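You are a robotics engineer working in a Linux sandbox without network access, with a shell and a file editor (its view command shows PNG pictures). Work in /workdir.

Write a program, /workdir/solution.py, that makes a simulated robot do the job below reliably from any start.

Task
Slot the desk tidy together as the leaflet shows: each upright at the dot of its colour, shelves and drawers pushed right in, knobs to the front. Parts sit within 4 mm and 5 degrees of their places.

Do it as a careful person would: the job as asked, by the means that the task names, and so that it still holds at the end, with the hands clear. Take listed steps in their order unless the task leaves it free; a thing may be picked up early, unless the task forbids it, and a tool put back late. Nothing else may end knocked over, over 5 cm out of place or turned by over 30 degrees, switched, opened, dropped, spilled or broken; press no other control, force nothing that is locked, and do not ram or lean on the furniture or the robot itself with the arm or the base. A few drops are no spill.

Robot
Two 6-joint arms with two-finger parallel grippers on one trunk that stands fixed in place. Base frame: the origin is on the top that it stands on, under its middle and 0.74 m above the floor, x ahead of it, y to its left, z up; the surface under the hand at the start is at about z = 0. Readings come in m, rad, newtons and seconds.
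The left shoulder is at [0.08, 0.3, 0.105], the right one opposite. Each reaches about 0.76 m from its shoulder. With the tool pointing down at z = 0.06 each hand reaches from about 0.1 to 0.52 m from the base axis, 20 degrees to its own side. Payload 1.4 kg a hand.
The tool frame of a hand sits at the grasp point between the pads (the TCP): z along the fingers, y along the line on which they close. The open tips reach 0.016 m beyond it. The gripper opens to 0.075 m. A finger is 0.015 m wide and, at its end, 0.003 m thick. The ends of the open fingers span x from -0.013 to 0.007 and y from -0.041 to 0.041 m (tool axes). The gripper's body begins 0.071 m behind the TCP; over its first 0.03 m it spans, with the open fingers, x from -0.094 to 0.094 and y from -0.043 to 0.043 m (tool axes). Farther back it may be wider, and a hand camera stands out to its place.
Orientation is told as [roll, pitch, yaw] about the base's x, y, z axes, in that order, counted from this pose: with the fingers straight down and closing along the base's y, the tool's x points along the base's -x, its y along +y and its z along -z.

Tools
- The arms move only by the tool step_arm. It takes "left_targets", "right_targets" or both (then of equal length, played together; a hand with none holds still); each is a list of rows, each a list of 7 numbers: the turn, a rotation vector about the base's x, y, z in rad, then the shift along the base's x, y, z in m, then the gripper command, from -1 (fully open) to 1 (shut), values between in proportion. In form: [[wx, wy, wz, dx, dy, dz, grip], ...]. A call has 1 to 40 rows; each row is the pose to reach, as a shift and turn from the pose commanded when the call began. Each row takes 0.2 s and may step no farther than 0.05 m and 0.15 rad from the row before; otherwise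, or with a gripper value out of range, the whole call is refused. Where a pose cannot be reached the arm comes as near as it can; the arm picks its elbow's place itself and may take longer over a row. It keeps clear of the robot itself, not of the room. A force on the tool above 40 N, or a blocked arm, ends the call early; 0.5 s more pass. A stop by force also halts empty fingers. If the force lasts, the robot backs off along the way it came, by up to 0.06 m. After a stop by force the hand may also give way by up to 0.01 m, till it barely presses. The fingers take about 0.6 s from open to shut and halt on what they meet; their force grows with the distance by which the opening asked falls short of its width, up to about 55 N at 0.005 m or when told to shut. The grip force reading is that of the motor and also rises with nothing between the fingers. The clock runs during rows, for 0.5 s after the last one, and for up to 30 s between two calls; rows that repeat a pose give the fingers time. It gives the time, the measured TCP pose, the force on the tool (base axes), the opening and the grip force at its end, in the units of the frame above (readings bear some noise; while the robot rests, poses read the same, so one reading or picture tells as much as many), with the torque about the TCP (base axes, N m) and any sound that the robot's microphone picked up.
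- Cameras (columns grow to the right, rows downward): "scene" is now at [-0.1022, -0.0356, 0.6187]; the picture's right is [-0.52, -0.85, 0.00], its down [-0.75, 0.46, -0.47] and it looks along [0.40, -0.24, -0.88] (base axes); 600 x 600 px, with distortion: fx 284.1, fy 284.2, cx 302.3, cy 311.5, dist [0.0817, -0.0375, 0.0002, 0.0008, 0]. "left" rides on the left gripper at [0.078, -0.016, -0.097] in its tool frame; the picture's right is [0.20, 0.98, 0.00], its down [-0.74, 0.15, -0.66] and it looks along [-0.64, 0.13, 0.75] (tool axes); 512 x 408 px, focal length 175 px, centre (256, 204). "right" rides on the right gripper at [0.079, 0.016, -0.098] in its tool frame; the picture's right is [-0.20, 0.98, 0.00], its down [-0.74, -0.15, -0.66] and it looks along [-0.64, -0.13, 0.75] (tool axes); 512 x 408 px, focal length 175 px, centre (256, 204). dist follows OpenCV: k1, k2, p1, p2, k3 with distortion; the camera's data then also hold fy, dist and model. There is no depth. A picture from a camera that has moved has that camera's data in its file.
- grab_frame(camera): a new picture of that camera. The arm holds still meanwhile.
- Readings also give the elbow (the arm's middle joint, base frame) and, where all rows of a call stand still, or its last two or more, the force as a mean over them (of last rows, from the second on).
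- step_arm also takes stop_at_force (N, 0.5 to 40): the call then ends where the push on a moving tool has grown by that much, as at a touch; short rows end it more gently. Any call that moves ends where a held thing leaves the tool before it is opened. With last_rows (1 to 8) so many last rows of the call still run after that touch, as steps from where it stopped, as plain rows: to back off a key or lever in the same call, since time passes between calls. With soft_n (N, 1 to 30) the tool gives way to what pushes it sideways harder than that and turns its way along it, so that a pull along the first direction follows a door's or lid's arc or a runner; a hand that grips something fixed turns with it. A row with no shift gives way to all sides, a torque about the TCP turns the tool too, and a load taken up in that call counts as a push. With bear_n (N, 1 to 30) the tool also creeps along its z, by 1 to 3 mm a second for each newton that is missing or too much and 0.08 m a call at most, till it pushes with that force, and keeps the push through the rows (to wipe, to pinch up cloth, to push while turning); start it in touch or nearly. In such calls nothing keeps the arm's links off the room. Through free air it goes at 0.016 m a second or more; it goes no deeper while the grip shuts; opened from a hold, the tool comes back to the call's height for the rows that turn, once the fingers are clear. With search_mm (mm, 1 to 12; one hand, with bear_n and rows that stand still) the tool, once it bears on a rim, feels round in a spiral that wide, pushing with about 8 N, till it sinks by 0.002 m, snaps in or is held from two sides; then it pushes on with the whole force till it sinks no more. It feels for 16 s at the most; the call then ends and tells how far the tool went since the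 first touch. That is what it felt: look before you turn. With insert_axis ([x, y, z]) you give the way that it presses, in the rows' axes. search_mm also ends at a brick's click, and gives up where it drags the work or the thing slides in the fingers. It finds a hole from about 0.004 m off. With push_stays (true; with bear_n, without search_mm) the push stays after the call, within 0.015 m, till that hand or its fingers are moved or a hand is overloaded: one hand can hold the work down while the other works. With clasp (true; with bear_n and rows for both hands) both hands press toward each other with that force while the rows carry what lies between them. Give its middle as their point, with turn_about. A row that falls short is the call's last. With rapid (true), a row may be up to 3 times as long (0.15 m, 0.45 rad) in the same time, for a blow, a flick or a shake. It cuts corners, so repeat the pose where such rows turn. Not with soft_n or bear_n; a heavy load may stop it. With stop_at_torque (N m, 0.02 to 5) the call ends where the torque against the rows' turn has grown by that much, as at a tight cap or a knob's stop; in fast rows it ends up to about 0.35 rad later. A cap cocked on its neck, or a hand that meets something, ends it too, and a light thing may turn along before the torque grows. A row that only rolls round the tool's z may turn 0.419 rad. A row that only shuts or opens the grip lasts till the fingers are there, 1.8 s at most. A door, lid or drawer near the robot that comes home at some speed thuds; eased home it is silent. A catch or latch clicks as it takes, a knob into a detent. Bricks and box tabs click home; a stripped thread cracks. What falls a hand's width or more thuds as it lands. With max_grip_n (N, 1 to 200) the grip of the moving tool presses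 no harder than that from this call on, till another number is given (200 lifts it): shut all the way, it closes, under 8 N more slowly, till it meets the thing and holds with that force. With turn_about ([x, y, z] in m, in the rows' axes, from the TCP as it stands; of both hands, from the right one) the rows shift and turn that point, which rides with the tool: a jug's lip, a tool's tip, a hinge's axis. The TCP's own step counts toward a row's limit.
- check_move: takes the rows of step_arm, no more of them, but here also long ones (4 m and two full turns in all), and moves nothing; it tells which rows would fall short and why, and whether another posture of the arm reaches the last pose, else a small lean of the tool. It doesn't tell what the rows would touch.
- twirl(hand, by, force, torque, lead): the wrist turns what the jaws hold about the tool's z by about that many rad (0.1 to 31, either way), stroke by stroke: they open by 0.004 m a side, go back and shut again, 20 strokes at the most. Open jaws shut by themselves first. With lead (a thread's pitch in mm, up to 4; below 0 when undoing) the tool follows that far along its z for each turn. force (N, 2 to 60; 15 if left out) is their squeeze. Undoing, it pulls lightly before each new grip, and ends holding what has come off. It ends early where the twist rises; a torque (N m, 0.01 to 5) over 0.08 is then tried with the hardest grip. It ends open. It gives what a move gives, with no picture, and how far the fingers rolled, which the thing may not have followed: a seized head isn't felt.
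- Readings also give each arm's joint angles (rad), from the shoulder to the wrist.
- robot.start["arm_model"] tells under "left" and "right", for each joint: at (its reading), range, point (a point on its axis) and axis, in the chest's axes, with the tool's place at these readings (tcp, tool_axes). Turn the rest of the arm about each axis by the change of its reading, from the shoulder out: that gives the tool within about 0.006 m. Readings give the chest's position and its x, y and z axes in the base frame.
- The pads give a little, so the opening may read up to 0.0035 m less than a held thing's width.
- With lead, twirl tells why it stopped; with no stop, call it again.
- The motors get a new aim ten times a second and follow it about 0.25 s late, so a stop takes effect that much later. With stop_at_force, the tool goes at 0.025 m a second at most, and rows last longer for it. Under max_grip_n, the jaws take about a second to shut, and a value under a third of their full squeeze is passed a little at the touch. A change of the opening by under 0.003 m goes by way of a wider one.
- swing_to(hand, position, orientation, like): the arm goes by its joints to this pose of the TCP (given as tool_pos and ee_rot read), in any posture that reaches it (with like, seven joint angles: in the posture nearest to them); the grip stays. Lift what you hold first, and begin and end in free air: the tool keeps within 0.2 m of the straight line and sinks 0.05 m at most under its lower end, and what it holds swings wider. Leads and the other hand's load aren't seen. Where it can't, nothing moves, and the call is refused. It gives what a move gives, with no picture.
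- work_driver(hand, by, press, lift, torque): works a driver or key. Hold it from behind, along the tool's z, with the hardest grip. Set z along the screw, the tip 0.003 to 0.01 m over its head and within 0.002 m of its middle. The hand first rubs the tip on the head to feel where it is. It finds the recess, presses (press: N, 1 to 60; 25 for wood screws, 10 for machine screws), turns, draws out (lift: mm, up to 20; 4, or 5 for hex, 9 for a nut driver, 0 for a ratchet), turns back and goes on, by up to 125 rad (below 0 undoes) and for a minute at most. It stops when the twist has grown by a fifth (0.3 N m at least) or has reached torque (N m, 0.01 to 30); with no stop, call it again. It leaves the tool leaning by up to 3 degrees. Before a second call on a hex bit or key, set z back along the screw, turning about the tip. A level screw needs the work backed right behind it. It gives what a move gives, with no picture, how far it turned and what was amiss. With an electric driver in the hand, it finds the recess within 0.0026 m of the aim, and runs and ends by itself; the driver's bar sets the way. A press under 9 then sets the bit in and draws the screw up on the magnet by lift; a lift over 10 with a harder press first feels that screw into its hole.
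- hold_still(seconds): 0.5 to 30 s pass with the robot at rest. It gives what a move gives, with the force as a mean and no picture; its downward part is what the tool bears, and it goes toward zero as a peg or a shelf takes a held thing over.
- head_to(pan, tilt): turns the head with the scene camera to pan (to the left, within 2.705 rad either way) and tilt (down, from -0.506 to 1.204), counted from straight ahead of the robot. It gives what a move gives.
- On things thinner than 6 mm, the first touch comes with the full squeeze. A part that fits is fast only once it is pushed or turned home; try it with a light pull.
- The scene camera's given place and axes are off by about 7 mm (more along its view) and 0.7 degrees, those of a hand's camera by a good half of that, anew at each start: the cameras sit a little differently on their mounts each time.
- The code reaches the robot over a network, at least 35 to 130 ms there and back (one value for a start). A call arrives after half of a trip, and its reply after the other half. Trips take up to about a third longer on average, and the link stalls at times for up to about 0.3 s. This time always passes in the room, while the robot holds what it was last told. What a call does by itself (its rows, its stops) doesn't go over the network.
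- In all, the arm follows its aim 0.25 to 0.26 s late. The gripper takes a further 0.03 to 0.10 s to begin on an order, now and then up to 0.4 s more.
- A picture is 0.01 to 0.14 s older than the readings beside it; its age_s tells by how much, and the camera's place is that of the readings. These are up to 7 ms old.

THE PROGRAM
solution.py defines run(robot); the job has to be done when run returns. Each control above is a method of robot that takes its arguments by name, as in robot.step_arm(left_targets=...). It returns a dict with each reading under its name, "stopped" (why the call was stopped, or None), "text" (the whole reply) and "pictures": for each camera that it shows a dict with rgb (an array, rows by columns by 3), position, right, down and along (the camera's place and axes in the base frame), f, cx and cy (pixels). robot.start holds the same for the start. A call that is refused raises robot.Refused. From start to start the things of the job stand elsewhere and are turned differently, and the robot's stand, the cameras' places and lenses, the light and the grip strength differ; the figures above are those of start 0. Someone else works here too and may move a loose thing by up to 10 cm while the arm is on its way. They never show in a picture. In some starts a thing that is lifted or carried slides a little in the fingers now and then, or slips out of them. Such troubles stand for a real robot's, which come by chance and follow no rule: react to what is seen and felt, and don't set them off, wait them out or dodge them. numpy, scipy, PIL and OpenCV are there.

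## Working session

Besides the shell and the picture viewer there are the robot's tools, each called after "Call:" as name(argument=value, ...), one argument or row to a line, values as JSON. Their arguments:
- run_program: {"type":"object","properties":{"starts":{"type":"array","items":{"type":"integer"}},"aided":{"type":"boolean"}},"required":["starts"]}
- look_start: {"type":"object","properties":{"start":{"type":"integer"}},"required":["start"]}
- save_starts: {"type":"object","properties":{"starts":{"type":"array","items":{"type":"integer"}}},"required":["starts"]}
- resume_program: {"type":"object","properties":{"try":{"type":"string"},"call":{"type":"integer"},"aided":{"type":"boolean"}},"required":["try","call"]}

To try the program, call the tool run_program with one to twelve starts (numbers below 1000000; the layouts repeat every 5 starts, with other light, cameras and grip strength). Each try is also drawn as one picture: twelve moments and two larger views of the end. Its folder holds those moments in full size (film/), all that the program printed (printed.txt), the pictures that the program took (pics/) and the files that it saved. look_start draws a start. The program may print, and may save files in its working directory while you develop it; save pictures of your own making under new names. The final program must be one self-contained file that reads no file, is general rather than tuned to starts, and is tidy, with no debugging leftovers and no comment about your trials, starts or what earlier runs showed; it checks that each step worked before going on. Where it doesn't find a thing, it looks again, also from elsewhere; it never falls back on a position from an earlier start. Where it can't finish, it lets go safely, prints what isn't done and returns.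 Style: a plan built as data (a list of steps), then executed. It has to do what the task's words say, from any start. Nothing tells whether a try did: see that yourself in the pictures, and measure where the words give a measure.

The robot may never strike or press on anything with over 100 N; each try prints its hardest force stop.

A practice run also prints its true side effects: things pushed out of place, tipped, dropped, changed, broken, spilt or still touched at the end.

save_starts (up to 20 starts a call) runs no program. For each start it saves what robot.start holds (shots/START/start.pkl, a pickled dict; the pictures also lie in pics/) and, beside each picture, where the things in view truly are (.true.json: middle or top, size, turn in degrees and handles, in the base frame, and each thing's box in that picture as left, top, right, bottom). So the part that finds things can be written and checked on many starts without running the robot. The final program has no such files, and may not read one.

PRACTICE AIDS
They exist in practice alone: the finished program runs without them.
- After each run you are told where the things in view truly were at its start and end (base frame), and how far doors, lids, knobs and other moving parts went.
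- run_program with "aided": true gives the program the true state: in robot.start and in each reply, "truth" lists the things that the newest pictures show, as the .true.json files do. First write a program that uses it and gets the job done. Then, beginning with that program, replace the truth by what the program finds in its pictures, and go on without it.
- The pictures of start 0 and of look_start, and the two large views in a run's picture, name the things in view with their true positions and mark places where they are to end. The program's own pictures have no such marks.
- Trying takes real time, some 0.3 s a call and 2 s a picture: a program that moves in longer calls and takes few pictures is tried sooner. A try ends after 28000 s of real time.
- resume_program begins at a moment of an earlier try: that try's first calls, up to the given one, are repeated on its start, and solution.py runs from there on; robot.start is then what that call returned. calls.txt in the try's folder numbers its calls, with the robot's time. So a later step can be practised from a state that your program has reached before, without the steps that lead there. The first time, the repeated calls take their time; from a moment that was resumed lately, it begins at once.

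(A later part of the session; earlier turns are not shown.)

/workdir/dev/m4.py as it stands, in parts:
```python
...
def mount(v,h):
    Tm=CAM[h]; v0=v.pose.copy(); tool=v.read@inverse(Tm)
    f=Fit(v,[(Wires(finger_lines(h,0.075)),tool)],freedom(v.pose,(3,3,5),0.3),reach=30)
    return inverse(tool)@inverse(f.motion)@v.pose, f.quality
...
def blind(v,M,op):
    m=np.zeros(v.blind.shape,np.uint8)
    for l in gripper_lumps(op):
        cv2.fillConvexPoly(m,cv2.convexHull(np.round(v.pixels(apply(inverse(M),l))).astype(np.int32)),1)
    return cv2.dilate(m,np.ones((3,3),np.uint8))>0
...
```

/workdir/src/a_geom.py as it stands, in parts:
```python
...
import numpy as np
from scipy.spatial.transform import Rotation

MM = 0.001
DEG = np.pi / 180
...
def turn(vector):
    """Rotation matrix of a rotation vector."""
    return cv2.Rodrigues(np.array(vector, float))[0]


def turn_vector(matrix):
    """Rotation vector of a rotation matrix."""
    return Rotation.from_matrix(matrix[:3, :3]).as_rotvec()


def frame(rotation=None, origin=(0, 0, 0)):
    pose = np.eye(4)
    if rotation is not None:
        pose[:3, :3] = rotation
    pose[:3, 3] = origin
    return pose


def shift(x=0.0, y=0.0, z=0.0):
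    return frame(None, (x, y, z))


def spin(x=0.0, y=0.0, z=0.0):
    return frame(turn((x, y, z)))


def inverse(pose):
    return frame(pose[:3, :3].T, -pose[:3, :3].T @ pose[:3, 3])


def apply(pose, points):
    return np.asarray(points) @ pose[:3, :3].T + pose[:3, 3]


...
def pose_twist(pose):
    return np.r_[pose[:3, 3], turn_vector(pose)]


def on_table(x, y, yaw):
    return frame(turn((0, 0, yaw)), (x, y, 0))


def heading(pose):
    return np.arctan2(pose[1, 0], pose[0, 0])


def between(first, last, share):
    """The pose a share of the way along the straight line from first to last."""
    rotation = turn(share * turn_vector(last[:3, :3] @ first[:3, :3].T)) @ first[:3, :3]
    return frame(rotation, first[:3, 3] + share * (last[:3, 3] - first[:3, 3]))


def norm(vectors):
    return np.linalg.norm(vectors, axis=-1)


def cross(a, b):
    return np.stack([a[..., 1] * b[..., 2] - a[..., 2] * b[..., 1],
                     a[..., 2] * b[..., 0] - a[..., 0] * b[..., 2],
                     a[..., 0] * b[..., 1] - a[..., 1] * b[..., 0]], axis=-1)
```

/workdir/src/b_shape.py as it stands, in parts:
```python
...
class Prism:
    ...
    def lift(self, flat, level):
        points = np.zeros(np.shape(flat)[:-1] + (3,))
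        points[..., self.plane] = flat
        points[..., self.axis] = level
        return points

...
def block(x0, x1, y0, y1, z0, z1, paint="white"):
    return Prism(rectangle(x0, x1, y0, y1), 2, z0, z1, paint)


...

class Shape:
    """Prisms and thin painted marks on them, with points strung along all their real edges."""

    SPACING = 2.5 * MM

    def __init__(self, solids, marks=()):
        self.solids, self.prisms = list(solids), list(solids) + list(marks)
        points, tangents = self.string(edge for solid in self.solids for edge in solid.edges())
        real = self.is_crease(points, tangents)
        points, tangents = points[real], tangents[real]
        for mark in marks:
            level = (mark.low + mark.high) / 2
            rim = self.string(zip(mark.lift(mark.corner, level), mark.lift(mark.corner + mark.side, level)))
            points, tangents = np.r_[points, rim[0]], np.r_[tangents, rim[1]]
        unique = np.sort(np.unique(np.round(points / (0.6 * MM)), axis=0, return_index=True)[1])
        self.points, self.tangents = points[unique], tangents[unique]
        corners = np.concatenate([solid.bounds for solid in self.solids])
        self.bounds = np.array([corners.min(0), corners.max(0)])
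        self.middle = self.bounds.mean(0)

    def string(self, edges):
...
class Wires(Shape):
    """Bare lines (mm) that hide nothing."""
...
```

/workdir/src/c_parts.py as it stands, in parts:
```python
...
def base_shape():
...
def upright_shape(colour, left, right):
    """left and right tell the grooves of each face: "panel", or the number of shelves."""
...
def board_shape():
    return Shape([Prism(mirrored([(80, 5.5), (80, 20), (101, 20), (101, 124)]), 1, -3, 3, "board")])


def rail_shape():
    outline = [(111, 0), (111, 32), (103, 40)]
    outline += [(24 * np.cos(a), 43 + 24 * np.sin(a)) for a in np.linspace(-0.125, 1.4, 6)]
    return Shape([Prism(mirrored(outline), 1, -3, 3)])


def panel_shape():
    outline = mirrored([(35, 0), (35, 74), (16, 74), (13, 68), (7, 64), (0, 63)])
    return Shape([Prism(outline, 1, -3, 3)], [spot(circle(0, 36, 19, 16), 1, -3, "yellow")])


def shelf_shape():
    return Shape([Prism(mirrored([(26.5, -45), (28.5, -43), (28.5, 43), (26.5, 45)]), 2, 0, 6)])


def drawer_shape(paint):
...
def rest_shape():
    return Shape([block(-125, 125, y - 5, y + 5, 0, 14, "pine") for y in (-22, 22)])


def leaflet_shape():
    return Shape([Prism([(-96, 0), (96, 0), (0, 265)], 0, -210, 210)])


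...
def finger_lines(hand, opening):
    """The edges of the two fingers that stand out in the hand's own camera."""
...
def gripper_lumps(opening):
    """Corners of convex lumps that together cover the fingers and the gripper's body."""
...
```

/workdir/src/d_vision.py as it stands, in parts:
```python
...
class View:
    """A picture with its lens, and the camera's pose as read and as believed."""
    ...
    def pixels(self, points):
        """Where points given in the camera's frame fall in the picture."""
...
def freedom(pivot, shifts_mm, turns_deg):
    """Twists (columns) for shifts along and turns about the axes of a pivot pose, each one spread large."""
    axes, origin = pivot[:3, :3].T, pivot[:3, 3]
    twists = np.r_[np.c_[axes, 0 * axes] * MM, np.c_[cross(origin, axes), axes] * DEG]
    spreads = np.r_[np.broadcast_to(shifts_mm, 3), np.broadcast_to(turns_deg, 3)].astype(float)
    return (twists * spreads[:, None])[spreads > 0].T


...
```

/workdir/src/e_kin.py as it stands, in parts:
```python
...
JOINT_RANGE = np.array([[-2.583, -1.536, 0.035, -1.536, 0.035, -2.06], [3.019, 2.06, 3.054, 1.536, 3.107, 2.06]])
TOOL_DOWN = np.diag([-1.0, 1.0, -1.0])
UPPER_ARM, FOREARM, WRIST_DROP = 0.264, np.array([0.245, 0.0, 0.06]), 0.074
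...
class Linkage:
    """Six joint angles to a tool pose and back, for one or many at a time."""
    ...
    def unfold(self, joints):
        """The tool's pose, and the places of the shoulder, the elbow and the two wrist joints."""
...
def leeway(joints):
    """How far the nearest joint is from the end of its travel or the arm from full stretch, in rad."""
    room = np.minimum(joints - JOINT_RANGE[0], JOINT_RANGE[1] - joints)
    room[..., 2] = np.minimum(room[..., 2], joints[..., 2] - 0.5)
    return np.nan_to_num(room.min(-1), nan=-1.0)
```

View /workdir/v/a.png

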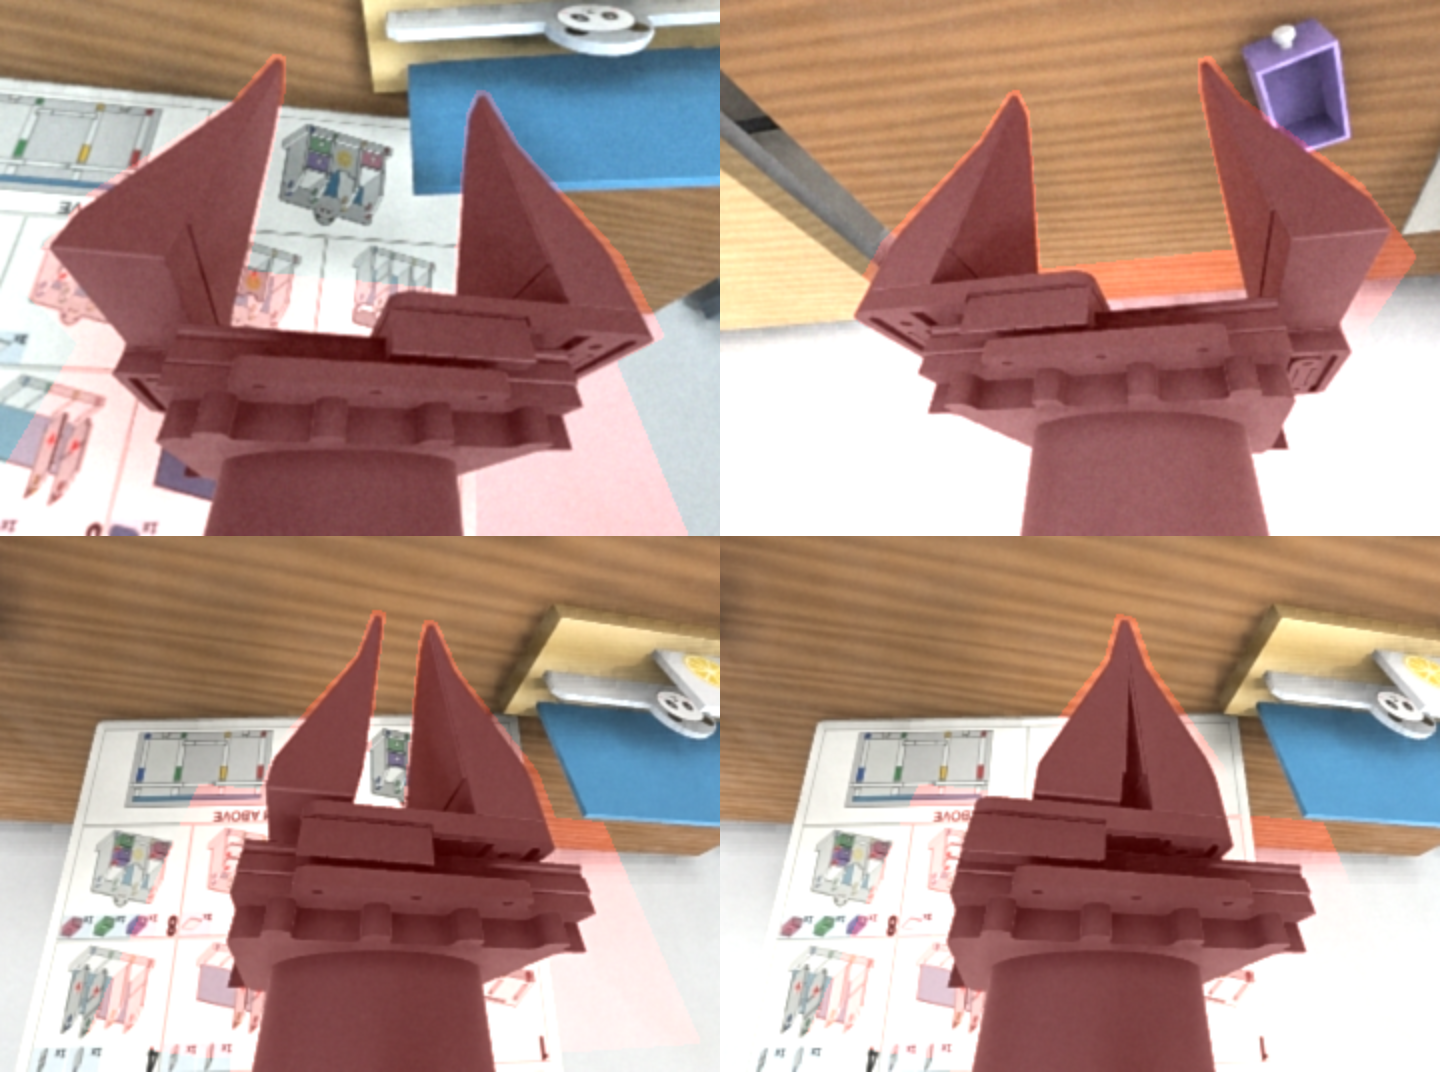

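```bash
cd /workdir; python3 - <<'E'
s=open('/workdir/src/a_geom.py').read()
s=s.replace("from scipy.spatial.transform","from scipy.sparse.csgraph import dijkstra\nfrom scipy.spatial import ConvexHull\nfrom scipy.spatial.transform")
open('/workdir/src/a_geom.py','w').write(s)
s=open('/workdir/src/b_shape.py').read()
s=s.replace('''        corners = np.concatenate([solid.bounds for solid in self.solids])
        self.bounds = np.array([corners.min(0), corners.max(0)])
        self.middle = self.bounds.mean(0)
''','''        self.hull = Hull(np.concatenate([solid.lift(solid.corner, level) for solid in self.solids
                                         for level in (solid.low, solid.high)]))
        self.bounds, self.middle = self.hull.bounds, self.hull.bounds.mean(0)
''')
s=s.replace('''class Shape:''','''class Hull:
    """The convex wrapping of some corners."""

    def __init__(self, corners):
        wrap = ConvexHull(corners)
        self.corners, self.facets = corners[wrap.vertices], corners[wrap.simplices]
        self.planes = np.unique(wrap.equations.round(5), axis=0)
        self.bounds = np.array([corners.min(0), corners.max(0)])

    def distance(self, points):
        return (points @ self.planes[:, :3].T + self.planes[:, 3]).max(-1)

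    def dots(self, spacing):
        """The corners, and points strewn over the surface."""
        share = np.array([(i, j, 24 - i - j) for i in range(25) for j in range(25 - i)]) / 24
        points = np.r_[self.corners, (share @ self.facets).reshape(-1, 3)]
        first = np.unique(np.floor(points / spacing + 0.37), axis=0, return_index=True)[1]
        return points[np.union1d(first, np.arange(len(self.corners)))]


class Shape:''',1)
open('/workdir/src/b_shape.py','w').write(s)
E
cat > src/f_room.py <<'E'
# ---------------------------------------------------------------- the things on the table

class Thing:
    """Something that stands on the table, sits in another thing or is held by an arm."""

    def __init__(self, name, shape):
        self.name, self.shape = name, shape
        self.carrier, self.seat = None, None

    def put(self, carrier, seat):
        self.carrier, self.seat = carrier, seat

    @property
    def pose(self):
        return self.seat if self.carrier is None else self.carrier.pose @ self.seat

    @property
    def root(self):
        return self.carrier.root if isinstance(self.carrier, Thing) else self

    @property
    def body(self):
        return self.shape, self.pose


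def rod(first, last, radius):
    """A hull round a straight stretch."""
    ball = np.array([(x, y, z) for x in (-1, 0, 1) for y in (-1, 0, 1) for z in (-1, 0, 1) if (x, y, z).count(0) == 1])
    return Hull(np.r_[first + 0.8 * radius * ball, last + 0.8 * radius * ball])


TRUNK = [rod(np.array([0, 0, 0.0]), np.array([0, 0, 0.05]), 0.065),
         rod(np.array([0, 0, 0.05]), np.array([-0.12, 0, 0.6]), 0.04)]
LINK_RADIUS, CAMERA_RADIUS = 0.045, 0.022


class Sweep:
    """How near an arm, with its fingers at some opening and its load, comes to a set of (hull, pose) pairs."""

    def __init__(self, arm, obstacles, opening, load=()):
        self.link = arm.link
        self.obstacles = [(hull, inverse(pose), apply(pose, hull.corners)) for hull, pose in obstacles]
        skin = [Hull(lump).dots((9 if lump[:, 2].min() > -0.07 else 18) * MM) for lump in gripper_lumps(opening)]
        skin += [apply(seat, shape.hull.dots(12 * MM)) for shape, seat in load]
        stalk = np.linspace(arm.mount[:3, 3], (-0.02, 0, -0.13), 4)
        self.skin = np.concatenate(skin + [stalk]).astype(np.float32)
        self.radius = np.r_[np.zeros(len(self.skin) - 4), [CAMERA_RADIUS] * 4, [LINK_RADIUS] * 13]

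    def gaps(self, joints):
        """The least distance to the table and the obstacles, for each row of joint angles."""
        pose, places = self.link.unfold(joints)
        steps = np.linspace(0, 1, 6)[:, None]
        points = np.concatenate([self.skin @ pose[:, :3, :3].transpose(0, 2, 1) + pose[:, None, :3, 3],
                                 places[:, :1] + steps[1:] * (places[:, 1:2] - places[:, :1]),
                                 places[:, 1:2] + steps * (places[:, 2:3] - places[:, 1:2]),
                                 places[:, 3:], (places[:, 2:3] + places[:, 3:]) / 2], axis=1)
        gaps = np.minimum((points[..., 2] - self.radius).min(1), 0.05)
        low, high = points.min(1), points.max(1)
        for hull, local, corners in self.obstacles:
            first, last = corners.min(0) - 0.09, corners.max(0) + 0.09
            near = np.flatnonzero(np.all((high > first) & (low < last), axis=1))
            if len(near):
                distance = hull.distance(apply(local, points[near])) - self.radius
                gaps[near] = np.minimum(gaps[near], distance.min(1))
        return gaps

    def line(self, first, last):
        count = 2 + int(np.abs(last - first) @ JOINT_LEVER / 0.02)
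        return np.linspace(first, last, count)

    def route(self, first, last, margin):
        """Corners of a free way through joint space, or None."""
        ends = self.gaps(np.array([first, last]))
        random = np.random.default_rng(0)

        def is_free(joints):
            spare = norm((joints[:, None] - [first, last]) * JOINT_LEVER) * 0.3 + ends - MM
            return self.gaps(joints) >= np.minimum(spare.min(1), margin)

        if is_free(self.line(first, last)).all():
            return np.array([first, last])
        for count, spread in ((150, 0.3), (400, 0.55)):
            share = np.clip(random.uniform(-0.3, 1.3, (count, 1)), 0, 1)
            nodes = first + share * (last - first)
            nodes += random.normal((0, -0.5, -0.3, -0.3, 0, 0), (0.6, 0.7, 0.7, 1, 0.5, 0.8), nodes.shape) \
                * spread * random.uniform(0.2, 1.4, share.shape)
            nodes = nodes[leeway(nodes) > 0.06]
            nodes = np.r_[[first, last], nodes[self.gaps(nodes) > margin]]
            cost = norm((nodes[:, None] - nodes) * JOINT_LEVER)
            cost, tried = cost + 2 * cost ** 2 + 0.04, set()
            while len(tried) < 400:
                before = dijkstra(cost, indices=1, return_predecessors=True)[1]
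                if before[0] < 0:
                    break
                way = [0]
                while way[-1] != 1:
                    way.append(before[way[-1]])
                for a, b in zip(way, way[1:]):
                    if (a, b) not in tried:
                        tried.add((a, b))
                        if not is_free(self.line(nodes[a], nodes[b])).all():
                            cost[a, b] = cost[b, a] = np.inf
                            break
                else:
                    return nodes[way]
        return None


E
cat >> src/e_kin.py <<'E'


E
sed -i 's/^TOOL_DOWN = /JOINT_LEVER = np.array([0.4, 0.45, 0.4, 0.28, 0.22, 0.12])\nTOOL_DOWN = /' src/e_kin.py
cat > src/g_arm.py <<'E'
# ---------------------------------------------------------------- moving an arm

DEAD_BAND = np.array([7, 13, 13, 12, 12, 12]) * 1e-3
WIDEST = 0.075


class Trouble(Exception):
    """A step cannot go on as it was meant to."""


class Arm:
    """One arm, steered by its true joint angles: the readings plus offsets that the pictures teach."""

    def __init__(self, robot, hand):
        self.robot, self.hand, self.link = robot, hand, Linkage(hand)
        self.offsets, self.offset_doubt = np.zeros(6), np.eye(6) * (0.8 * DEG) ** 2
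        self.take(robot.start)
        self.aim, self.droop, self.way = self.reading, np.zeros(6), np.zeros(6)
        self.width = WIDEST
        self.given_mount = inverse(self.pose) @ View(robot.start["pictures"][hand]).read
        self.mount = self.given_mount

    def take(self, reply):
        rotation = Rotation.from_euler("xyz", reply[self.hand + "_ee_rot"]).as_matrix() @ TOOL_DOWN
        self.reading = self.link.joints(frame(rotation, reply[self.hand + "_tool_pos"]))
        self.opening = reply[self.hand + "_opening"]
        self.force = np.array(reply[self.hand + "_contact_force"])
        self.reply = reply

    @property
    def joints(self):
        return self.reading + self.offsets

    @property
    def pose(self):
        return self.link.pose(self.joints)

    def send(self, commands, **options):
        """Plays rows of joint angles; tells whether they all ran."""
        rows = [self.aim]
        for command in np.clip(np.array(commands) - self.offsets, JOINT_RANGE[0] + 0.005, JOINT_RANGE[1] - 0.005):
            step = pose_twist(inverse(self.link.pose(rows[-1])) @ self.link.pose(command))
            rows += list(np.linspace(rows[-1], command, 2 + int(max(norm(step[:3]) / 0.042, norm(step[3:]) / 0.13)))[1:])
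        for first in range(1, len(rows), 40):
            start, chunk = self.link.pose(self.aim), rows[first:first + 40]
            targets = [[*turn_vector(pose[:3, :3] @ start[:3, :3].T), *(pose[:3, 3] - start[:3, 3]),
                        1 - 2 * self.width / WIDEST] for pose in self.link.pose(np.array(chunk))]
            self.take(self.robot.step_arm(**{self.hand + "_targets": np.array(targets).tolist()}, **options))
            self.aim = chunk[-1]
            if self.reply["stopped"] or "out of reach" in self.reply["text"]:
                self.aim, self.droop, self.way = self.reading, np.zeros(6), np.zeros(6)
                return False
        return True

    def follow(self, path, rest=1, **options):
        """Goes along rows of joint angles, leading each joint by what its friction swallows."""
        commands, before = [], self.joints
        for joints in path:
            moving = np.abs(joints - before) > 1.2e-3
            self.way = np.where(moving, np.sign(joints - before), self.way)
            before = np.where(moving, joints, before)
            commands.append(joints + self.droop + self.way * DEAD_BAND)
        return self.send(commands + commands[-1:] * rest, **options)

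    def note_droop(self):
        """In free air: learns how far the joints rest from their command, beyond their friction."""
        self.droop = np.where(self.way != 0, self.aim - self.reading - self.way * DEAD_BAND, self.droop)

    def straight(self, pose, step=0.01):
        """Joint angles along the straight line to a pose."""
        start = self.pose
        twist = pose_twist(inverse(start) @ pose)
        count = 1 + int(max(norm(twist[:3]), 0.2 * norm(twist[3:])) / step)
        path = self.link.joints(np.array([between(start, pose, (k + 1) / count) for k in range(count)]))
        if leeway(path).min() < 0:
            raise Trouble(f"the {self.hand} arm cannot reach there")
        return path

    def glide(self, pose, step=0.01, **options):
        return self.follow(self.straight(pose, step), **options)

    def settle(self, pose, tolerance=0.7 * MM, tries=5):
        """In free air: goes straight to a pose and trims each joint until the tool is there."""
        for _ in range(tries):
            if not self.glide(pose):
                raise Trouble(f"the {self.hand} arm was stopped")
            self.note_droop()
            miss = pose_twist(inverse(pose) @ self.pose)
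            debug("  settle", (self.link.joints(pose) - self.joints) * 1000, self.way, miss[:3] / MM, miss[3:] / DEG)
            if max(norm(miss[:3]), 0.15 * norm(miss[3:])) < tolerance:
                break

    def set_fingers(self, width, **options):
        self.width = width
        self.send([self.aim + self.offsets] * 3, **options)

    def find_fingers(self, view):
        """Learns from a picture of the open fingers where the camera truly sits."""
        view.pose = self.given_mount
        fingers = [(Wires(finger_lines(self.hand, self.opening)), np.eye(4))]
        fit = Fit(view, fingers, freedom(view.pose, (3, 3, 5), 0.3), reach=30)
        if fit.quality > 0.6:
            self.mount = inverse(fit.motion) @ self.given_mount
        return fit.quality > 0.6

    def look(self):
        view = View(self.robot.grab_frame(camera=self.hand)["pictures"][self.hand])
        self.reading = self.link.joints(view.read @ inverse(self.given_mount))
        view.pose = self.pose @ self.mount
        hidden = np.zeros(view.blind.shape, np.uint8)
        for lump in view.pixels(apply(inverse(self.mount), gripper_lumps(self.opening))):
            cv2.fillConvexPoly(hidden, cv2.convexHull(lump.round().astype(np.int32)), 1)
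        view.blind = cv2.dilate(hidden, np.ones((3, 3), np.uint8)) > 0
        return view

    def joint_twists(self):
        """How the hand moves for a small turn of each joint (columns)."""
        moved = self.link.pose(self.joints + 1e-5 * np.eye(6)) @ inverse(self.pose)
        return np.array([pose_twist(motion) for motion in moved]).T / 1e-5

    def hulls(self):
        pose, places = self.link.unfold(self.joints)
        links = [rod(first, last, LINK_RADIUS) for first, last in zip([self.link.foot * (1, 1, 0), *places], places)]
        hand = Hull(np.r_[gripper_lumps(self.opening).reshape(-1, 3), self.mount[None, :3, 3] + (0.02, 0, 0)])
        return [(link, np.eye(4)) for link in links] + [(hand, pose)]


E
cd dev; python3 - <<'E'
from lib import *
t=time.time()
for f in (base_shape,board_shape,rail_shape,panel_shape,shelf_shape,rest_shape,leaflet_shape,lambda:drawer_shape('pink'),lambda:upright_shape('green','panel',2)):
    s=f(); print(len(s.points),len(s.hull.planes),len(s.hull.dots(.012)),round(time.time()-t,2))
print([len(Hull(l).dots(.009)) for l in gripper_lumps(.02)],time.time()-t)
E
```

```text
1132 6 474 0.03
530 8 200 0.04
460 10 109 0.05
304 6 53 0.05
244 10 62 0.06
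880 6 220 0.06
1110 5 1817 0.07
476 18 151 0.09
951 10 198 0.11
[34, 111, 93, 29, 128, 118, 418, 242] 0.13551640510559082
```

```bash
cd /workdir; cat > src/h_bench.py <<'E'
# ---------------------------------------------------------------- what is known of the table

BACKLASH = 0.2 * DEG
PARKED = np.array([-1.5, -0.35, 1.9, 0.7, 1.57, 0.0])


def grip_pose(point, facing, lean):
    """A tool pose at a point (mm): camera facing that way round z, fingers leaning the same way (degrees)."""
    return shift(*np.multiply(point, MM)) @ spin(z=facing * DEG) @ spin(y=-lean * DEG) @ frame(TOOL_DOWN)


class Bench:
    """The arms, the things, and the looking and travelling that every step needs."""

    def __init__(self, robot):
        self.robot = robot
        self.arms = {hand: Arm(robot, hand) for hand in HANDS}
        shapes = {"base": base_shape(), "back board": board_shape(), "panda rail": rail_shape(),
                  "lemon panel": panel_shape(), "shelf rest": rest_shape(), "leaflet": leaflet_shape(),
                  "long holder": Shape([block(-125, 125, -55, 55, 0, 20, "pine")]),
                  "short holder": Shape([block(-80, 80, -50, 50, 0, 20, "pine")])}
        for colour, grooves in (("red", (0, 1)), ("yellow", (1, "panel")), ("green", ("panel", 2)), ("blue", (2, 0))):
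            shapes[colour + " upright"] = upright_shape(colour, *grooves)
        shapes.update({f"shelf {number}": shelf_shape() for number in (1, 2, 3)})
        shapes.update({paint + " drawer": drawer_shape(paint) for paint in ("pink", "mint", "purple")})
        self.things = {name: Thing(name, shape) for name, shape in shapes.items()}

    def known(self):
        return [thing for thing in self.things.values() if thing.seat is not None]

    def load(self, arm):
        return [thing for thing in self.known() if thing.carrier is arm]

    def other(self, arm):
        return self.arms["left" if arm.hand == "right" else "right"]

    def obstacles(self, arm, but=()):
        things = [thing for thing in self.known() if thing.carrier is not arm and thing not in but]
        return ([(thing.shape.hull, thing.pose) for thing in things] + self.other(arm).hulls()
                + [(hull, np.eye(4)) for hull in TRUNK])

    def travel(self, arm, joints, margin=0.025):
        load = [(thing.shape, thing.seat) for thing in self.load(arm)]
        sweep = Sweep(arm, self.obstacles(arm), max(arm.opening, arm.width), load)
        corners = sweep.route(arm.joints, joints, margin)
        if corners is None:
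            raise Trouble(f"no free way for the {arm.hand} arm")
        debug("travel", arm.hand, len(corners), joints)
        path = []
        for first, last in zip(corners, corners[1:]):
            count = 3 + int(norm((last - first) * JOINT_LEVER) / 0.028)
            share = np.sin(np.linspace(0, np.pi / 2, count + 1)[1:, None]) ** 2
            path += list(first + share * (last - first))
        if not arm.follow(path):
            raise Trouble(f"the {arm.hand} arm was stopped on its way")
        arm.note_droop()

    def sight(self, arm, view, root, loose=(4, 1.5), reach=14):
        """Where a thing on the table stands for this arm just now, or None; also trims the arm's offsets."""
        bodies = [thing.body for thing in self.known() if thing.root is root]
        others = [thing.body for thing in self.known() if thing.root is not root]
        joints, own = arm.joint_twists(), freedom(root.pose, (loose[0], loose[0], 0), (0, 0, loose[1]))
        play = np.c_[joints * BACKLASH, freedom(view.pose, 0.7, 0.1)]
        doubt = arm.offset_doubt + np.eye(6) * (0.08 * DEG) ** 2
        spread = joints @ doubt @ joints.T + play @ play.T + own @ own.T
        twists = np.linalg.cholesky(spread)
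        fit = Fit(view, bodies, twists, others, reach)
        debug("sight", root.name, round(fit.quality, 2), fit.count, tw(inverse(root.pose) @ fit.motion @ root.pose), fit.amounts)
        keep("sight", view, bodies, others, fit)
        if fit.quality < 0.4:
            return None
        seen = inverse(arm.pose) @ fit.motion @ root.pose
        pull, gain = np.linalg.solve(spread, twists @ fit.amounts), -np.linalg.solve(spread, joints @ doubt).T
        arm.offsets = arm.offsets - doubt @ joints.T @ pull
        arm.offset_doubt = doubt - gain @ (spread - fit.doubt) @ gain.T
        view.pose, seen = arm.pose @ arm.mount, arm.pose @ seen
        root.seat = on_table(*seen[:2, 3], heading(seen))
        debug("  offsets", arm.offsets / DEG, "seen", tw(seen))
        return seen


E
cat > dev/prelude.py <<'E'
import pickle
np.set_printoptions(precision=2, suppress=True, linewidth=170)
LOG = []
def tw(T):
    t = pose_twist(T); return np.round(np.r_[t[:3] / MM, t[3:] / DEG], 2)
def debug(*a): print(*a)
NAMES = {}
def keep(tag, view, bodies, others, fit=None):
    LOG.append(dict(tag=tag, rgb=view.rgb.round().astype(np.uint8), focal=view.focal, centre=view.centre, dist=view.dist, read=view.read, pose=view.pose.copy(), blind=np.packbits(view.blind),
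        bodies=[(NAMES.get(id(s)), p) for s, p in bodies], others=[(NAMES.get(id(s)), p) for s, p in others], motion=None if fit is None else fit.motion, quality=None if fit is None else fit.quality))
def save_log(): pickle.dump(LOG, open('log.pkl', 'wb'))
TRUE = {'desk tidy base': 'base', 'long board holder': 'long holder', 'short board holder': 'short holder', 'desk tidy leaflet': 'leaflet',
        'pink mini drawer': 'pink drawer', 'green mini drawer': 'mint drawer', 'purple mini drawer': 'purple drawer'}
LAYOUTS = {'base': [(0.257,-0.309,-95),(0.297,0.102,-74),(0.248,0.089,-84),(0.247,0.114,-91),(0.259,0.105,-112)],
 'long holder': [(0.42,-0.063,-93),(0.387,0.402,-89),(0.416,0.364,-94),(0.421,0.387,-90),(0.386,0.404,-75)],
 'short holder': [(0.327,-0.526,-90),(0.318,-0.13,-65),(0.2,-0.143,-88),(0.235,-0.119,-73),(0.146,-0.13,-68)],
 'shelf rest': [(0.171,-0.009,-65),(0.194,0.38,-69),(0.24,0.366,-85),(0.223,0.405,-77),(0.192,0.385,-101)],
 'pink drawer': [(0.18,-0.607,-117),(0.205,-0.274,-92),(0.224,-0.276,-92),(0.22,-0.269,-87),(0.237,-0.275,-94)],
 'mint drawer': [(0.194,-0.76,-120),(0.276,-0.393,-54),(0.199,-0.367,-89),(0.197,-0.368,-118),(0.254,-0.379,-55)],
 'purple drawer': [(0.452,-0.693,-85),(0.416,-0.303,-103),(0.362,-0.252,-83),(0.405,-0.18,-102),(0.48,-0.176,-73)],
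 'leaflet': [(0.62,-0.26,-90),(0.62,0.14,-90),(0.62,0.14,-90),(0.62,0.14,-90),(0.61,0.181,-86)]}
def set_layout(b, n):
    T = b.things
    NAMES.update({id(t.shape): k for k, t in T.items()})
    for k, v in LAYOUTS.items():
        T[k].put(None, on_table(v[n][0], v[n][1], v[n][2] * DEG) @ shift(y=0.005 * ('drawer' in k)))
    for c, x in (('green', -57), ('red', -19), ('blue', 19), ('yellow', 57)): T[c + ' upright'].put(T['short holder'], shift(x * MM))
    T['back board'].put(T['long holder'], shift(0, .036, 0)); T['panda rail'].put(T['long holder'], shift(0, 0, .005)); T['lemon panel'].put(T['long holder'], shift(0, -.036, .005))
    for i in range(3): T[f'shelf {i+1}'].put(T['shelf rest'], shift((i - 1) * .088, 0, .014))
E
cat > dev/build.sh <<'E'
#!/bin/bash
cd /workdir; cat src/[a-y]_*.py dev/prelude.py "$@" > solution.py
E
chmod +x dev/build.sh
cat > dev/e1.py <<'E'
def watch_pose(b, w, pts, normal):
    rng = np.random.default_rng(0); c = pts.mean(0); best = []
    v = View(b.robot.start['pictures'][w.hand])
    for k in range(6000):
        d = normal + rng.normal(size=3) * 0.2; d /= norm(d)
        z = -d; x = cross(z, rng.normal(size=3)); x /= norm(x)
        cam = frame(np.c_[x, cross(z, x), z], c + d * rng.uniform(0.1, 0.24)) @ spin(x=-rng.uniform(0.3, 0.6))
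        q = w.link.joints(cam @ inverse(w.mount))
        if leeway(q) < 0.1: continue
        px = v.pixels(apply(inverse(cam), pts))
        if px[:, 1].min() < 6 or px[:, 1].max() > 185 or px[:, 0].min() < 6 or px[:, 0].max() > 505: continue
        best.append((norm(cam[:3, 3] - c) / (d @ normal) ** 2, q))
    best.sort(key=lambda t: t[0]); qs = np.array([q for _, q in best])
    g = Sweep(w, b.obstacles(w), 0.075).gaps(qs[:300])
    i = np.flatnonzero(g > 0.018)
    print('watch', len(best), len(i), best[i[0]][0] if len(i) else None)
    return qs[i[0]] if len(i) else None
def pick(b, a, part, G, top, width):
    root = part.root
    a.set_fingers(0.06)
    rise = top - G[2, 3] + 0.016
    b.travel(a, a.link.joints(part.pose @ shift(z=rise + 0.035) @ G))
    seen = b.sight(a, a.look(), root, (10, 3), 24)
    if seen is None: raise Trouble('not seen')
    a.settle(seen @ part.seat @ shift(z=rise + 0.01) @ G)
    seen = b.sight(a, a.look(), root)
    a.set_fingers(width)
    a.settle(seen @ part.seat @ shift(z=rise + 0.005) @ G)
    a.settle(seen @ part.seat @ G)
    seen = b.sight(a, a.look(), root)
    held = inverse(a.pose) @ seen @ part.seat
    print('grasp err', tw(G @ held))
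    a.set_fingers(0.0)
    print('opening', a.opening, a.force, 'moved', tw(inverse(seen @ part.seat @ inverse(held)) @ a.pose))
    home = (root, part.seat)
    part.put(a, inverse(G) @ G @ held)
    up = a.pose.copy(); up[2, 3] += 0.03
    a.glide(up, 0.003)
    print('lifted', a.force, tw(inverse(up) @ a.pose), a.reply['stopped'])
    return home
def run(robot):
    b = Bench(robot); set_layout(b, 3); T = b.things
    try:
        for h, a in b.arms.items(): print(h, a.find_fingers(View(robot.start['pictures'][h])), tw(inverse(a.given_mount) @ a.mount))
        for h, a in b.arms.items(): b.travel(a, PARKED)
        robot.grab_frame(camera='scene')
        for name, h, G, top, width in (('yellow upright', 'right', grip_pose((0, -8, 122), 90, 20), .148, .024), ('blue upright', 'right', grip_pose((0, -8, 122), 90, 20), .148, .024),
                  ('back board', 'left', grip_pose((0, 0, 104), 0, 0), .124, .022), ('panda rail', 'left', grip_pose((0, 0, 47), 0, 0), .067, .022), ('lemon panel', 'left', grip_pose((-24, 0, 60), 0, 0), .074, .022)):
            a = b.arms[h]; w = b.other(a); part = T[name]
            print('=====', name, a.reply['t'])
            root, seat = pick(b, a, part, G, top, width)
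            lifted = a.joints
            s = a.link.side
            b.travel(a, a.link.joints(grip_pose((330, s * 130, 290), 0, 40)))
            n = a.pose[:3, 1] * -s * np.sign(a.pose[1, 1])
            pts = apply(part.pose, part.shape.hull.corners)
            for sel in (pts, pts[np.argsort(part.shape.hull.corners[:, 2])[:8]]):
                q = watch_pose(b, w, sel, n)
                if q is not None:
                    b.travel(w, q, 0.02); v = w.look(); keep('show', v, [part.body], [])
            b.travel(w, PARKED)
            b.travel(a, a.link.joints(root.pose @ seat @ shift(z=0.045) @ inverse(part.seat)))
            for dz in (0.025, 0.018):
                v = a.look(); seen = b.sight(a, v, root)
                f = Fit(v, [part.body], freedom(a.pose, (3, .7, 3), (.7, 2, .7)), [t.body for t in b.known() if t is not part], 8)
                keep('held', v, [part.body], [t.body for t in b.known() if t is not part], f)
                print('held', round(f.quality, 2), f.count, tw(inverse(a.pose) @ f.motion @ a.pose))
                part.seat = inverse(a.pose) @ f.motion @ part.pose
                print('rel', tw(inverse(seen @ seat) @ part.pose))
                a.settle(seen @ seat @ shift(z=dz) @ inverse(part.seat))
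            for dz in (12, 9, 6, 3, 0, -3):
                ok = a.glide(seen @ seat @ shift(z=dz * MM) @ inverse(part.seat), 0.0015)
                print('down', dz, ok, tw(inverse(seen @ seat) @ part.pose), a.force)
            a.look()
            part.put(root, seat)
            a.set_fingers(width)
            up = a.pose.copy(); up[2, 3] += top - G[2, 3] + 0.04
            a.glide(up, 0.005)
    except Trouble as e:
        print('TROUBLE', e, [a.reply['text'][:300] for a in b.arms.values()])
    finally:
        save_log()
E
cat > dev/stub.py <<'E'
"""kinematic stand-in with ray-cast pictures: python3 stub.py START"""
import sys,pickle,time
g={}
exec(compile(open('/workdir/solution.py').read(),'/workdir/solution.py','exec'),g); globals().update(g)
class Robot:
    class Refused(Exception): pass
    def __init__(s,n):
        s.start=pickle.load(open(f'/workdir/shots/{n}/start.pkl','rb')); s.r=dict(s.start); s.t=0
        s.pose={h:frame(Rotation.from_euler('xyz',s.r[h+'_ee_rot']).as_matrix()@TOOL_DOWN,s.r[h+'_tool_pos']) for h in HANDS}
        s.mount={h:inverse(s.pose[h])@View(s.start['pictures'][h]).read for h in HANDS}
    def step_arm(s,**k):
        for h in HANDS:
            if h+'_targets' not in k: continue
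            rows=np.array(k[h+'_targets']); assert len(rows)<=40 and np.isfinite(rows).all()
            P=s.pose[h]; prev=P
            for r in rows:
                Q=frame(turn(r[:3])@P[:3,:3],P[:3,3]+r[3:6]); d=pose_twist(inverse(prev)@Q); prev=Q
                assert norm(d[:3])<=.05 and norm(d[3:])<=.15,d
            s.pose[h]=Q; s.t+=.2*len(rows)+.5
            s.r.update({h+'_tool_pos':Q[:3,3].tolist(),h+'_ee_rot':Rotation.from_matrix(Q[:3,:3]@TOOL_DOWN).as_euler('xyz').tolist(),h+'_opening':max((1-r[6])/2*.075,0.007),'t':s.t})
        return dict(s.r)
    def grab_frame(s,camera):
        p=dict(s.start['pictures'][camera])
        if camera!='scene':
            C=s.pose[camera]@s.mount[camera]; p.update(position=C[:3,3],right=C[:3,0],down=C[:3,1],along=C[:3,2])
        return {'pictures':{camera:p}}
    def __getattr__(s,k): return lambda **kw: dict(s.r)
class FakeFit(Fit):
    def __init__(s,view,bodies,twists,others=(),reach=10):
        s.amounts=np.zeros(twists.shape[1]); s.motion=np.eye(4); s.quality=.9; s.count=300; s.doubt=twists@twists.T*1e-2
g['Fit']=FakeFit
t=time.time(); r=Robot(sys.argv[1]); g['run'](r); print('cpu',time.time()-t,'sim',r.t)
E
dev/build.sh dev/e1.py; cd dev; python3 stub.py 3 | grep -v "settle\|offsets\|sight\|down" | cut -c1-150
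```

```text
left True [0. 0. 0. 0. 0. 0.]
right True [0. 0. 0. 0. 0. 0.]
travel left 6 [-1.5  -0.35  1.9   0.7   1.57  0.  ]
travel right 2 [-1.5  -0.35  1.9   0.7   1.57  0.  ]
===== yellow upright 16.5
travel right 2 [ 0.62 -0.29  1.77  1.33  1.68  0.3 ]
grasp err [-4.31 -2.98  1.26 -1.31  0.06 -0.48]
opening 0.007 [ 0.2  0.4 -1.5] moved [-0.  0.  0. -0. -0. -0.]
lifted [ 0.2  0.4 -1.5] [-1.09  0.2  -1.    0.37  1.32 -0.15] None
travel right 4 [ 0.71 -0.04  1.26  1.35  2.    0.58]
watch 469 274 0.16429922493926424
travel left 2 [ 0.52  0.38  1.84 -0.8   0.49  1.27]
watch 2265 6 0.10976100315858549
travel left 4 [ 0.55  0.76  1.58 -0.35  0.42  1.81]
travel left 7 [-1.5  -0.35  1.9   0.7   1.57  0.  ]
travel right 4 [ 0.6  -0.35  1.95  1.18  1.68  0.28]
held 0.9 300 [0. 0. 0. 0. 0. 0.]
rel [-2.61 -8.2  42.49 -0.37  0.73  1.76]
held 0.9 300 [0. 0. 0. 0. 0. 0.]
rel [ 2.6   8.32 20.9   0.29 -0.76 -1.76]
===== blue upright 106.00000000000003
travel right 3 [ 0.78 -0.23  1.72  1.34  1.73  0.46]
grasp err [ 5.23  1.05  1.16 -0.64 -1.32 -1.73]
opening 0.007 [ 0.2  0.4 -1.5] moved [-0.  0.  0. -0.  0. -0.]
lifted [ 0.2  0.4 -1.5] [-1.02  0.37 -0.66  0.57  1.24 -0.19] None
TROUBLE no free way for the right arm ['t: 0.0\nleft_tool_pos: [0.3976, 0.2934, 0.1172]\nleft_ee_rot: [-0.012, 0.002, 0.004]\nleft_contact_force: [0.2
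cpu 11.194501399993896 sim 129.4000000000001
```

```bash
cd /workdir/dev; python3 - <<'E'
s=open('stub.py').read()
s=s.replace("""                assert norm(d[:3])<=.05 and norm(d[3:])<=.15,d
            s.pose[h]=Q;""","""                assert norm(d[:3])<=.05 and norm(d[3:])<=.15,d
                c=Linkage(h).joints(Q); s.q[h]=np.clip(s.q[h],c-BAND,c+BAND)
            s.pose[h]=Q; Q=Linkage(h).pose(s.q[h]);""")
s=s.replace("        s.mount={","        s.q={h:Linkage(h).joints(s.pose[h]) for h in HANDS}\n        s.mount={")
s=s.replace("C=s.pose[camera]@","C=Linkage(camera).pose(s.q[camera])@").replace("class Robot:","BAND=np.array([8,15,15,14,14,14])*1e-3\nclass Robot:")
open('stub.py','w').write(s)
s=open('../src/f_room.py').read()
s=s.replace("""                    return nodes[way]
""","""                    return nodes[way]
            debug("route failed", ends, len(nodes), len(tried), first, last)
""")
open('../src/f_room.py','w').write(s)
E
./build.sh dev/e1.py; python3 stub.py 3 | grep -v "offsets\|sight\|down" | cut -c1-150 | head -120
```

```text
left True [0. 0. 0. 0. 0. 0.]
right True [0. 0. 0. 0. 0. 0.]
travel left 6 [-1.5  -0.35  1.9   0.7   1.57  0.  ]
travel right 2 [-1.5  -0.35  1.9   0.7   1.57  0.  ]
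===== yellow upright 16.5
travel right 2 [ 0.62 -0.29  1.77  1.33  1.68  0.3 ]
  settle [-0. -4.  4. -4. -0.  0.] [ 1. -1.  1. -1.  1.  1.] [-0.09  0.01 -0.15] [ 0.07  0.22 -0.02]
  settle [ 0.  0.  0. -0. -0.  0.] [ 1. -1.  1. -1.  1.  1.] [-0. -0.  0.] [ 0. -0.  0.]
  settle [-0. -0.  0.  0. -0. -0.] [ 1. -1.  1. -1.  1.  1.] [-0. -0.  0.] [ 0. -0.  0.]
grasp err [-0. -0. -0. -0.  0.  0.]
opening 0.007 [ 0.2  0.4 -1.5] moved [-0. -0. -0.  0. -0.  0.]
lifted [ 0.2  0.4 -1.5] [ 0.09 -0.01  0.17 -0.07 -0.22  0.02] None
travel right 4 [ 0.71 -0.04  1.26  1.35  2.    0.58]
watch 468 270 0.1646086789241209
travel left 2 [0.53 0.78 0.68 0.86 0.26 0.19]
watch 2292 6 0.10974373042974346
travel left 4 [ 0.56  0.79  1.51 -0.32  0.44  1.82]
travel left 7 [-1.5  -0.35  1.9   0.7   1.57  0.  ]
travel right 3 [ 0.62 -0.32  1.92  1.21  1.68  0.3 ]
held 0.9 300 [0. 0. 0. 0. 0. 0.]
rel [ 0.47 -0.21 45.18 -0.15 -0.2  -0.18]
  settle [ 0. -0.  0.  0.  0.  0.] [-1. -1.  1. -1. -1. -1.] [-0.  0. -0.] [ 0. -0.  0.]
held 0.9 300 [0. 0. 0. 0. 0. 0.]
rel [ 0. -0. 25.  0. -0. -0.]
  settle [ 0. -0.  0. -0. -0. -0.] [-1. -1.  1. -1. -1. -1.] [-0.  0. -0.] [ 0. -0.  0.]
===== blue upright 86.79999999999998
travel right 3 [ 0.78 -0.23  1.72  1.34  1.73  0.46]
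  settle [ 0. -4.  4. -4.  0.  0.] [ 1. -1.  1. -1. -1. -1.] [-0.09  0.03 -0.1 ] [ 0.1   0.2  -0.04]
  settle [ 0. -0.  0.  0.  0.  0.] [ 1. -1.  1. -1. -1. -1.] [-0.  0. -0.] [-0. -0.  0.]
  settle [-0. -0.  0.  0.  0.  0.] [ 1. -1.  1. -1. -1. -1.] [-0.  0.  0.] [-0. -0. -0.]
grasp err [ 0.  0.  0. -0. -0. -0.]
opening 0.007 [ 0.2  0.4 -1.5] moved [-0.  0.  0. -0.  0. -0.]
lifted [ 0.2  0.4 -1.5] [ 0.09 -0.02  0.11 -0.1  -0.2   0.04] None
route failed [0.02 0.04] 96 95 [ 0.78 -0.27  1.95  1.15  1.73  0.46] [ 0.71 -0.04  1.26  1.35  2.    0.58]
travel right 4 [ 0.71 -0.04  1.26  1.35  2.    0.58]
watch 479 270 0.1646677954995548
travel left 2 [0.53 0.75 0.73 0.83 0.26 0.2 ]
watch 2306 5 0.10976032696647398
travel left 4 [ 0.56  0.78  1.53 -0.34  0.44  1.82]
travel left 7 [-1.5  -0.35  1.9   0.7   1.57  0.  ]
travel right 4 [ 0.78 -0.26  1.88  1.21  1.73  0.46]
held 0.9 300 [0. 0. 0. 0. 0. 0.]
rel [ 1.35  0.34 45.14 -0.1  -0.22 -0.4 ]
  settle [-0.  0. -0.  0. -0. -0.] [ 1. -1.  1. -1. -1. -1.] [0. 0. 0.] [ 0. -0. -0.]
held 0.9 300 [0. 0. 0. 0. 0. 0.]
rel [-0. -0. 25. -0.  0. -0.]
  settle [-0. -0.  0.  0.  0.  0.] [ 1. -1.  1. -1. -1. -1.] [ 0.  0. -0.] [-0.  0. -0.]
===== back board 133.2
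travel left 2 [-0.11  0.57  0.88  1.69  1.57 -1.68]
TROUBLE the left arm cannot reach there ['t: 0.0\nleft_tool_pos: [0.3976, 0.2934, 0.1172]\nleft_ee_rot: [-0.012, 0.002, 0.004]\nleft_contact_force: [0
cpu 11.131596088409424 sim 163.20000000000005
```

```bash
cd /workdir/dev; python3 - <<'E'
s=open('../src/f_room.py').read()
s=s.replace('''    def route(self''','''    def exits(self, joints):
        """Joint angles on straight lines out from a pose: up, and along the gap between the fingers."""
        pose = self.link.pose(joints)
        along = cross(pose[:3, 1], np.array([0, 0, 1.0]))
        poses = [shift(*far * (ahead * along + (0, 0, up))) @ pose @ spin(y=far * lean)
                 for ahead, up in ((0, 1), (1, 0.1), (-1, 0.1), (0.7, 0.7), (-0.7, 0.7))
                 for far in (0.03, 0.06, 0.09, 0.12, 0.16) for lean in (-2.5, 0, 2.5)]
        return self.link.joints(np.array(poses))

    def route(self''')
s=s.replace('''            nodes = nodes[leeway(nodes) > 0.06]
            nodes = np.r_[[first, last], nodes[self.gaps(nodes) > margin]]
''','''            nodes = np.r_[nodes, self.exits(first), self.exits(last)]
            nodes = nodes[leeway(nodes) > 0.03]
            nodes = np.r_[[first, last], nodes[is_free(nodes)]]
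''')
s=s.replace("JOINT_LEVER) * 0.3 + ends - MM","JOINT_LEVER) * 0.1 + ends - 3 * MM")
s=s.replace("cost + 2 * cost ** 2 + 0.04","cost + cost ** 2 + 0.08")
open('../src/f_room.py','w').write(s)
s=open('e1.py').read()
s=s.replace("grip_pose((0, 0, 104), 0, 0), .124","grip_pose((-20, 0, 106), 0, 45), .124").replace("rise + 0.035","rise + 0.025")
s=s.replace("    b.travel(a, a.link.joints(part.pose @ shift(z=rise + 0.025) @ G))","    q = a.link.joints(part.pose @ shift(z=rise + 0.025) @ G); print('leeway', leeway(q)); b.travel(a, q)")
open('e1.py','w').write(s)
E
./build.sh dev/e1.py; python3 stub.py 3 | grep -v "offsets\|sight\|down\|settle\|held\|rel" | cut -c1-150 | head -120
```

```text
left True [0. 0. 0. 0. 0. 0.]
right True [0. 0. 0. 0. 0. 0.]
travel left 3 [-1.5  -0.35  1.9   0.7   1.57  0.  ]
travel right 2 [-1.5  -0.35  1.9   0.7   1.57  0.  ]
===== yellow upright 14.0
leeway 0.24425602858523687
travel right 4 [ 0.62 -0.3   1.82  1.29  1.68  0.3 ]
grasp err [-0. -0. -0. -0.  0.  0.]
opening 0.007 [ 0.2  0.4 -1.5] moved [-0. -0.  0.  0. -0. -0.]
lifted [ 0.2  0.4 -1.5] [ 0.09 -0.01  0.17 -0.07 -0.22  0.02] None
travel right 3 [ 0.71 -0.04  1.26  1.35  2.    0.58]
watch 468 270 0.1646086815269118
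travel left 2 [0.53 0.78 0.68 0.86 0.26 0.19]
watch 2292 6 0.10974372347911879
travel left 3 [ 0.56  0.79  1.51 -0.32  0.44  1.82]
travel left 5 [-1.5  -0.35  1.9   0.7   1.57  0.  ]
travel right 3 [ 0.62 -0.32  1.92  1.21  1.68  0.3 ]
===== blue upright 82.99999999999997
leeway 0.23894377402962563
travel right 2 [ 0.78 -0.24  1.77  1.3   1.73  0.46]
grasp err [ 0. -0. -0. -0. -0.  0.]
opening 0.007 [ 0.2  0.4 -1.5] moved [ 0. -0.  0.  0.  0. -0.]
lifted [ 0.2  0.4 -1.5] [ 0.09 -0.02  0.11 -0.1  -0.2   0.04] None
travel right 3 [ 0.71 -0.04  1.26  1.35  2.    0.58]
watch 473 270 0.16462496353648234
travel left 2 [0.53 0.77 0.69 0.85 0.26 0.19]
watch 2294 6 0.10974829866565095
travel left 3 [ 0.56  0.78  1.52 -0.33  0.44  1.82]
travel left 5 [-1.5  -0.35  1.9   0.7   1.57  0.  ]
travel right 3 [ 0.78 -0.26  1.88  1.21  1.73  0.46]
===== back board 125.99999999999996
leeway -1.0Traceback (most recent call last):
  File "/workdir/dev/stub.py", line 35, in <module>
    t=time.time(); r=Robot(sys.argv[1]); g['run'](r); print('cpu',time.time()-t,'sim',r.t)
                                         ~~~~~~~~^^^
  File "/workdir/solution.py", line 1027, in run
    root, seat = pick(b, a, part, G, top, width)
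                 ~~~~^^^^^^^^^^^^^^^^^^^^^^^^^^^
  File "/workdir/solution.py", line 998, in pick
    q = a.link.joints(part.pose @ shift(z=rise + 0.025) @ G); print('leeway', leeway(q)); b.travel(a, q)
                                                                                          ~~~~~~~~^^^^^^
  File "/workdir/solution.py", line 911, in travel
    corners = sweep.route(arm.joints, joints, margin)
  File "/workdir/solution.py", line 709, in route
    if is_free(self.line(first, last)).all():
               ~~~~~~~~~^^^^^^^^^^^^^
  File "/workdir/solution.py", line 688, in line
    count = 2 + int(np.abs(last - first) @ JOINT_LEVER / 0.02)
                ~~~^^^^^^^^^^^^^^^^^^^^^^^^^^^^^^^^^^^^^^^^^^^
ValueError: cannot convert float NaN to integer
```

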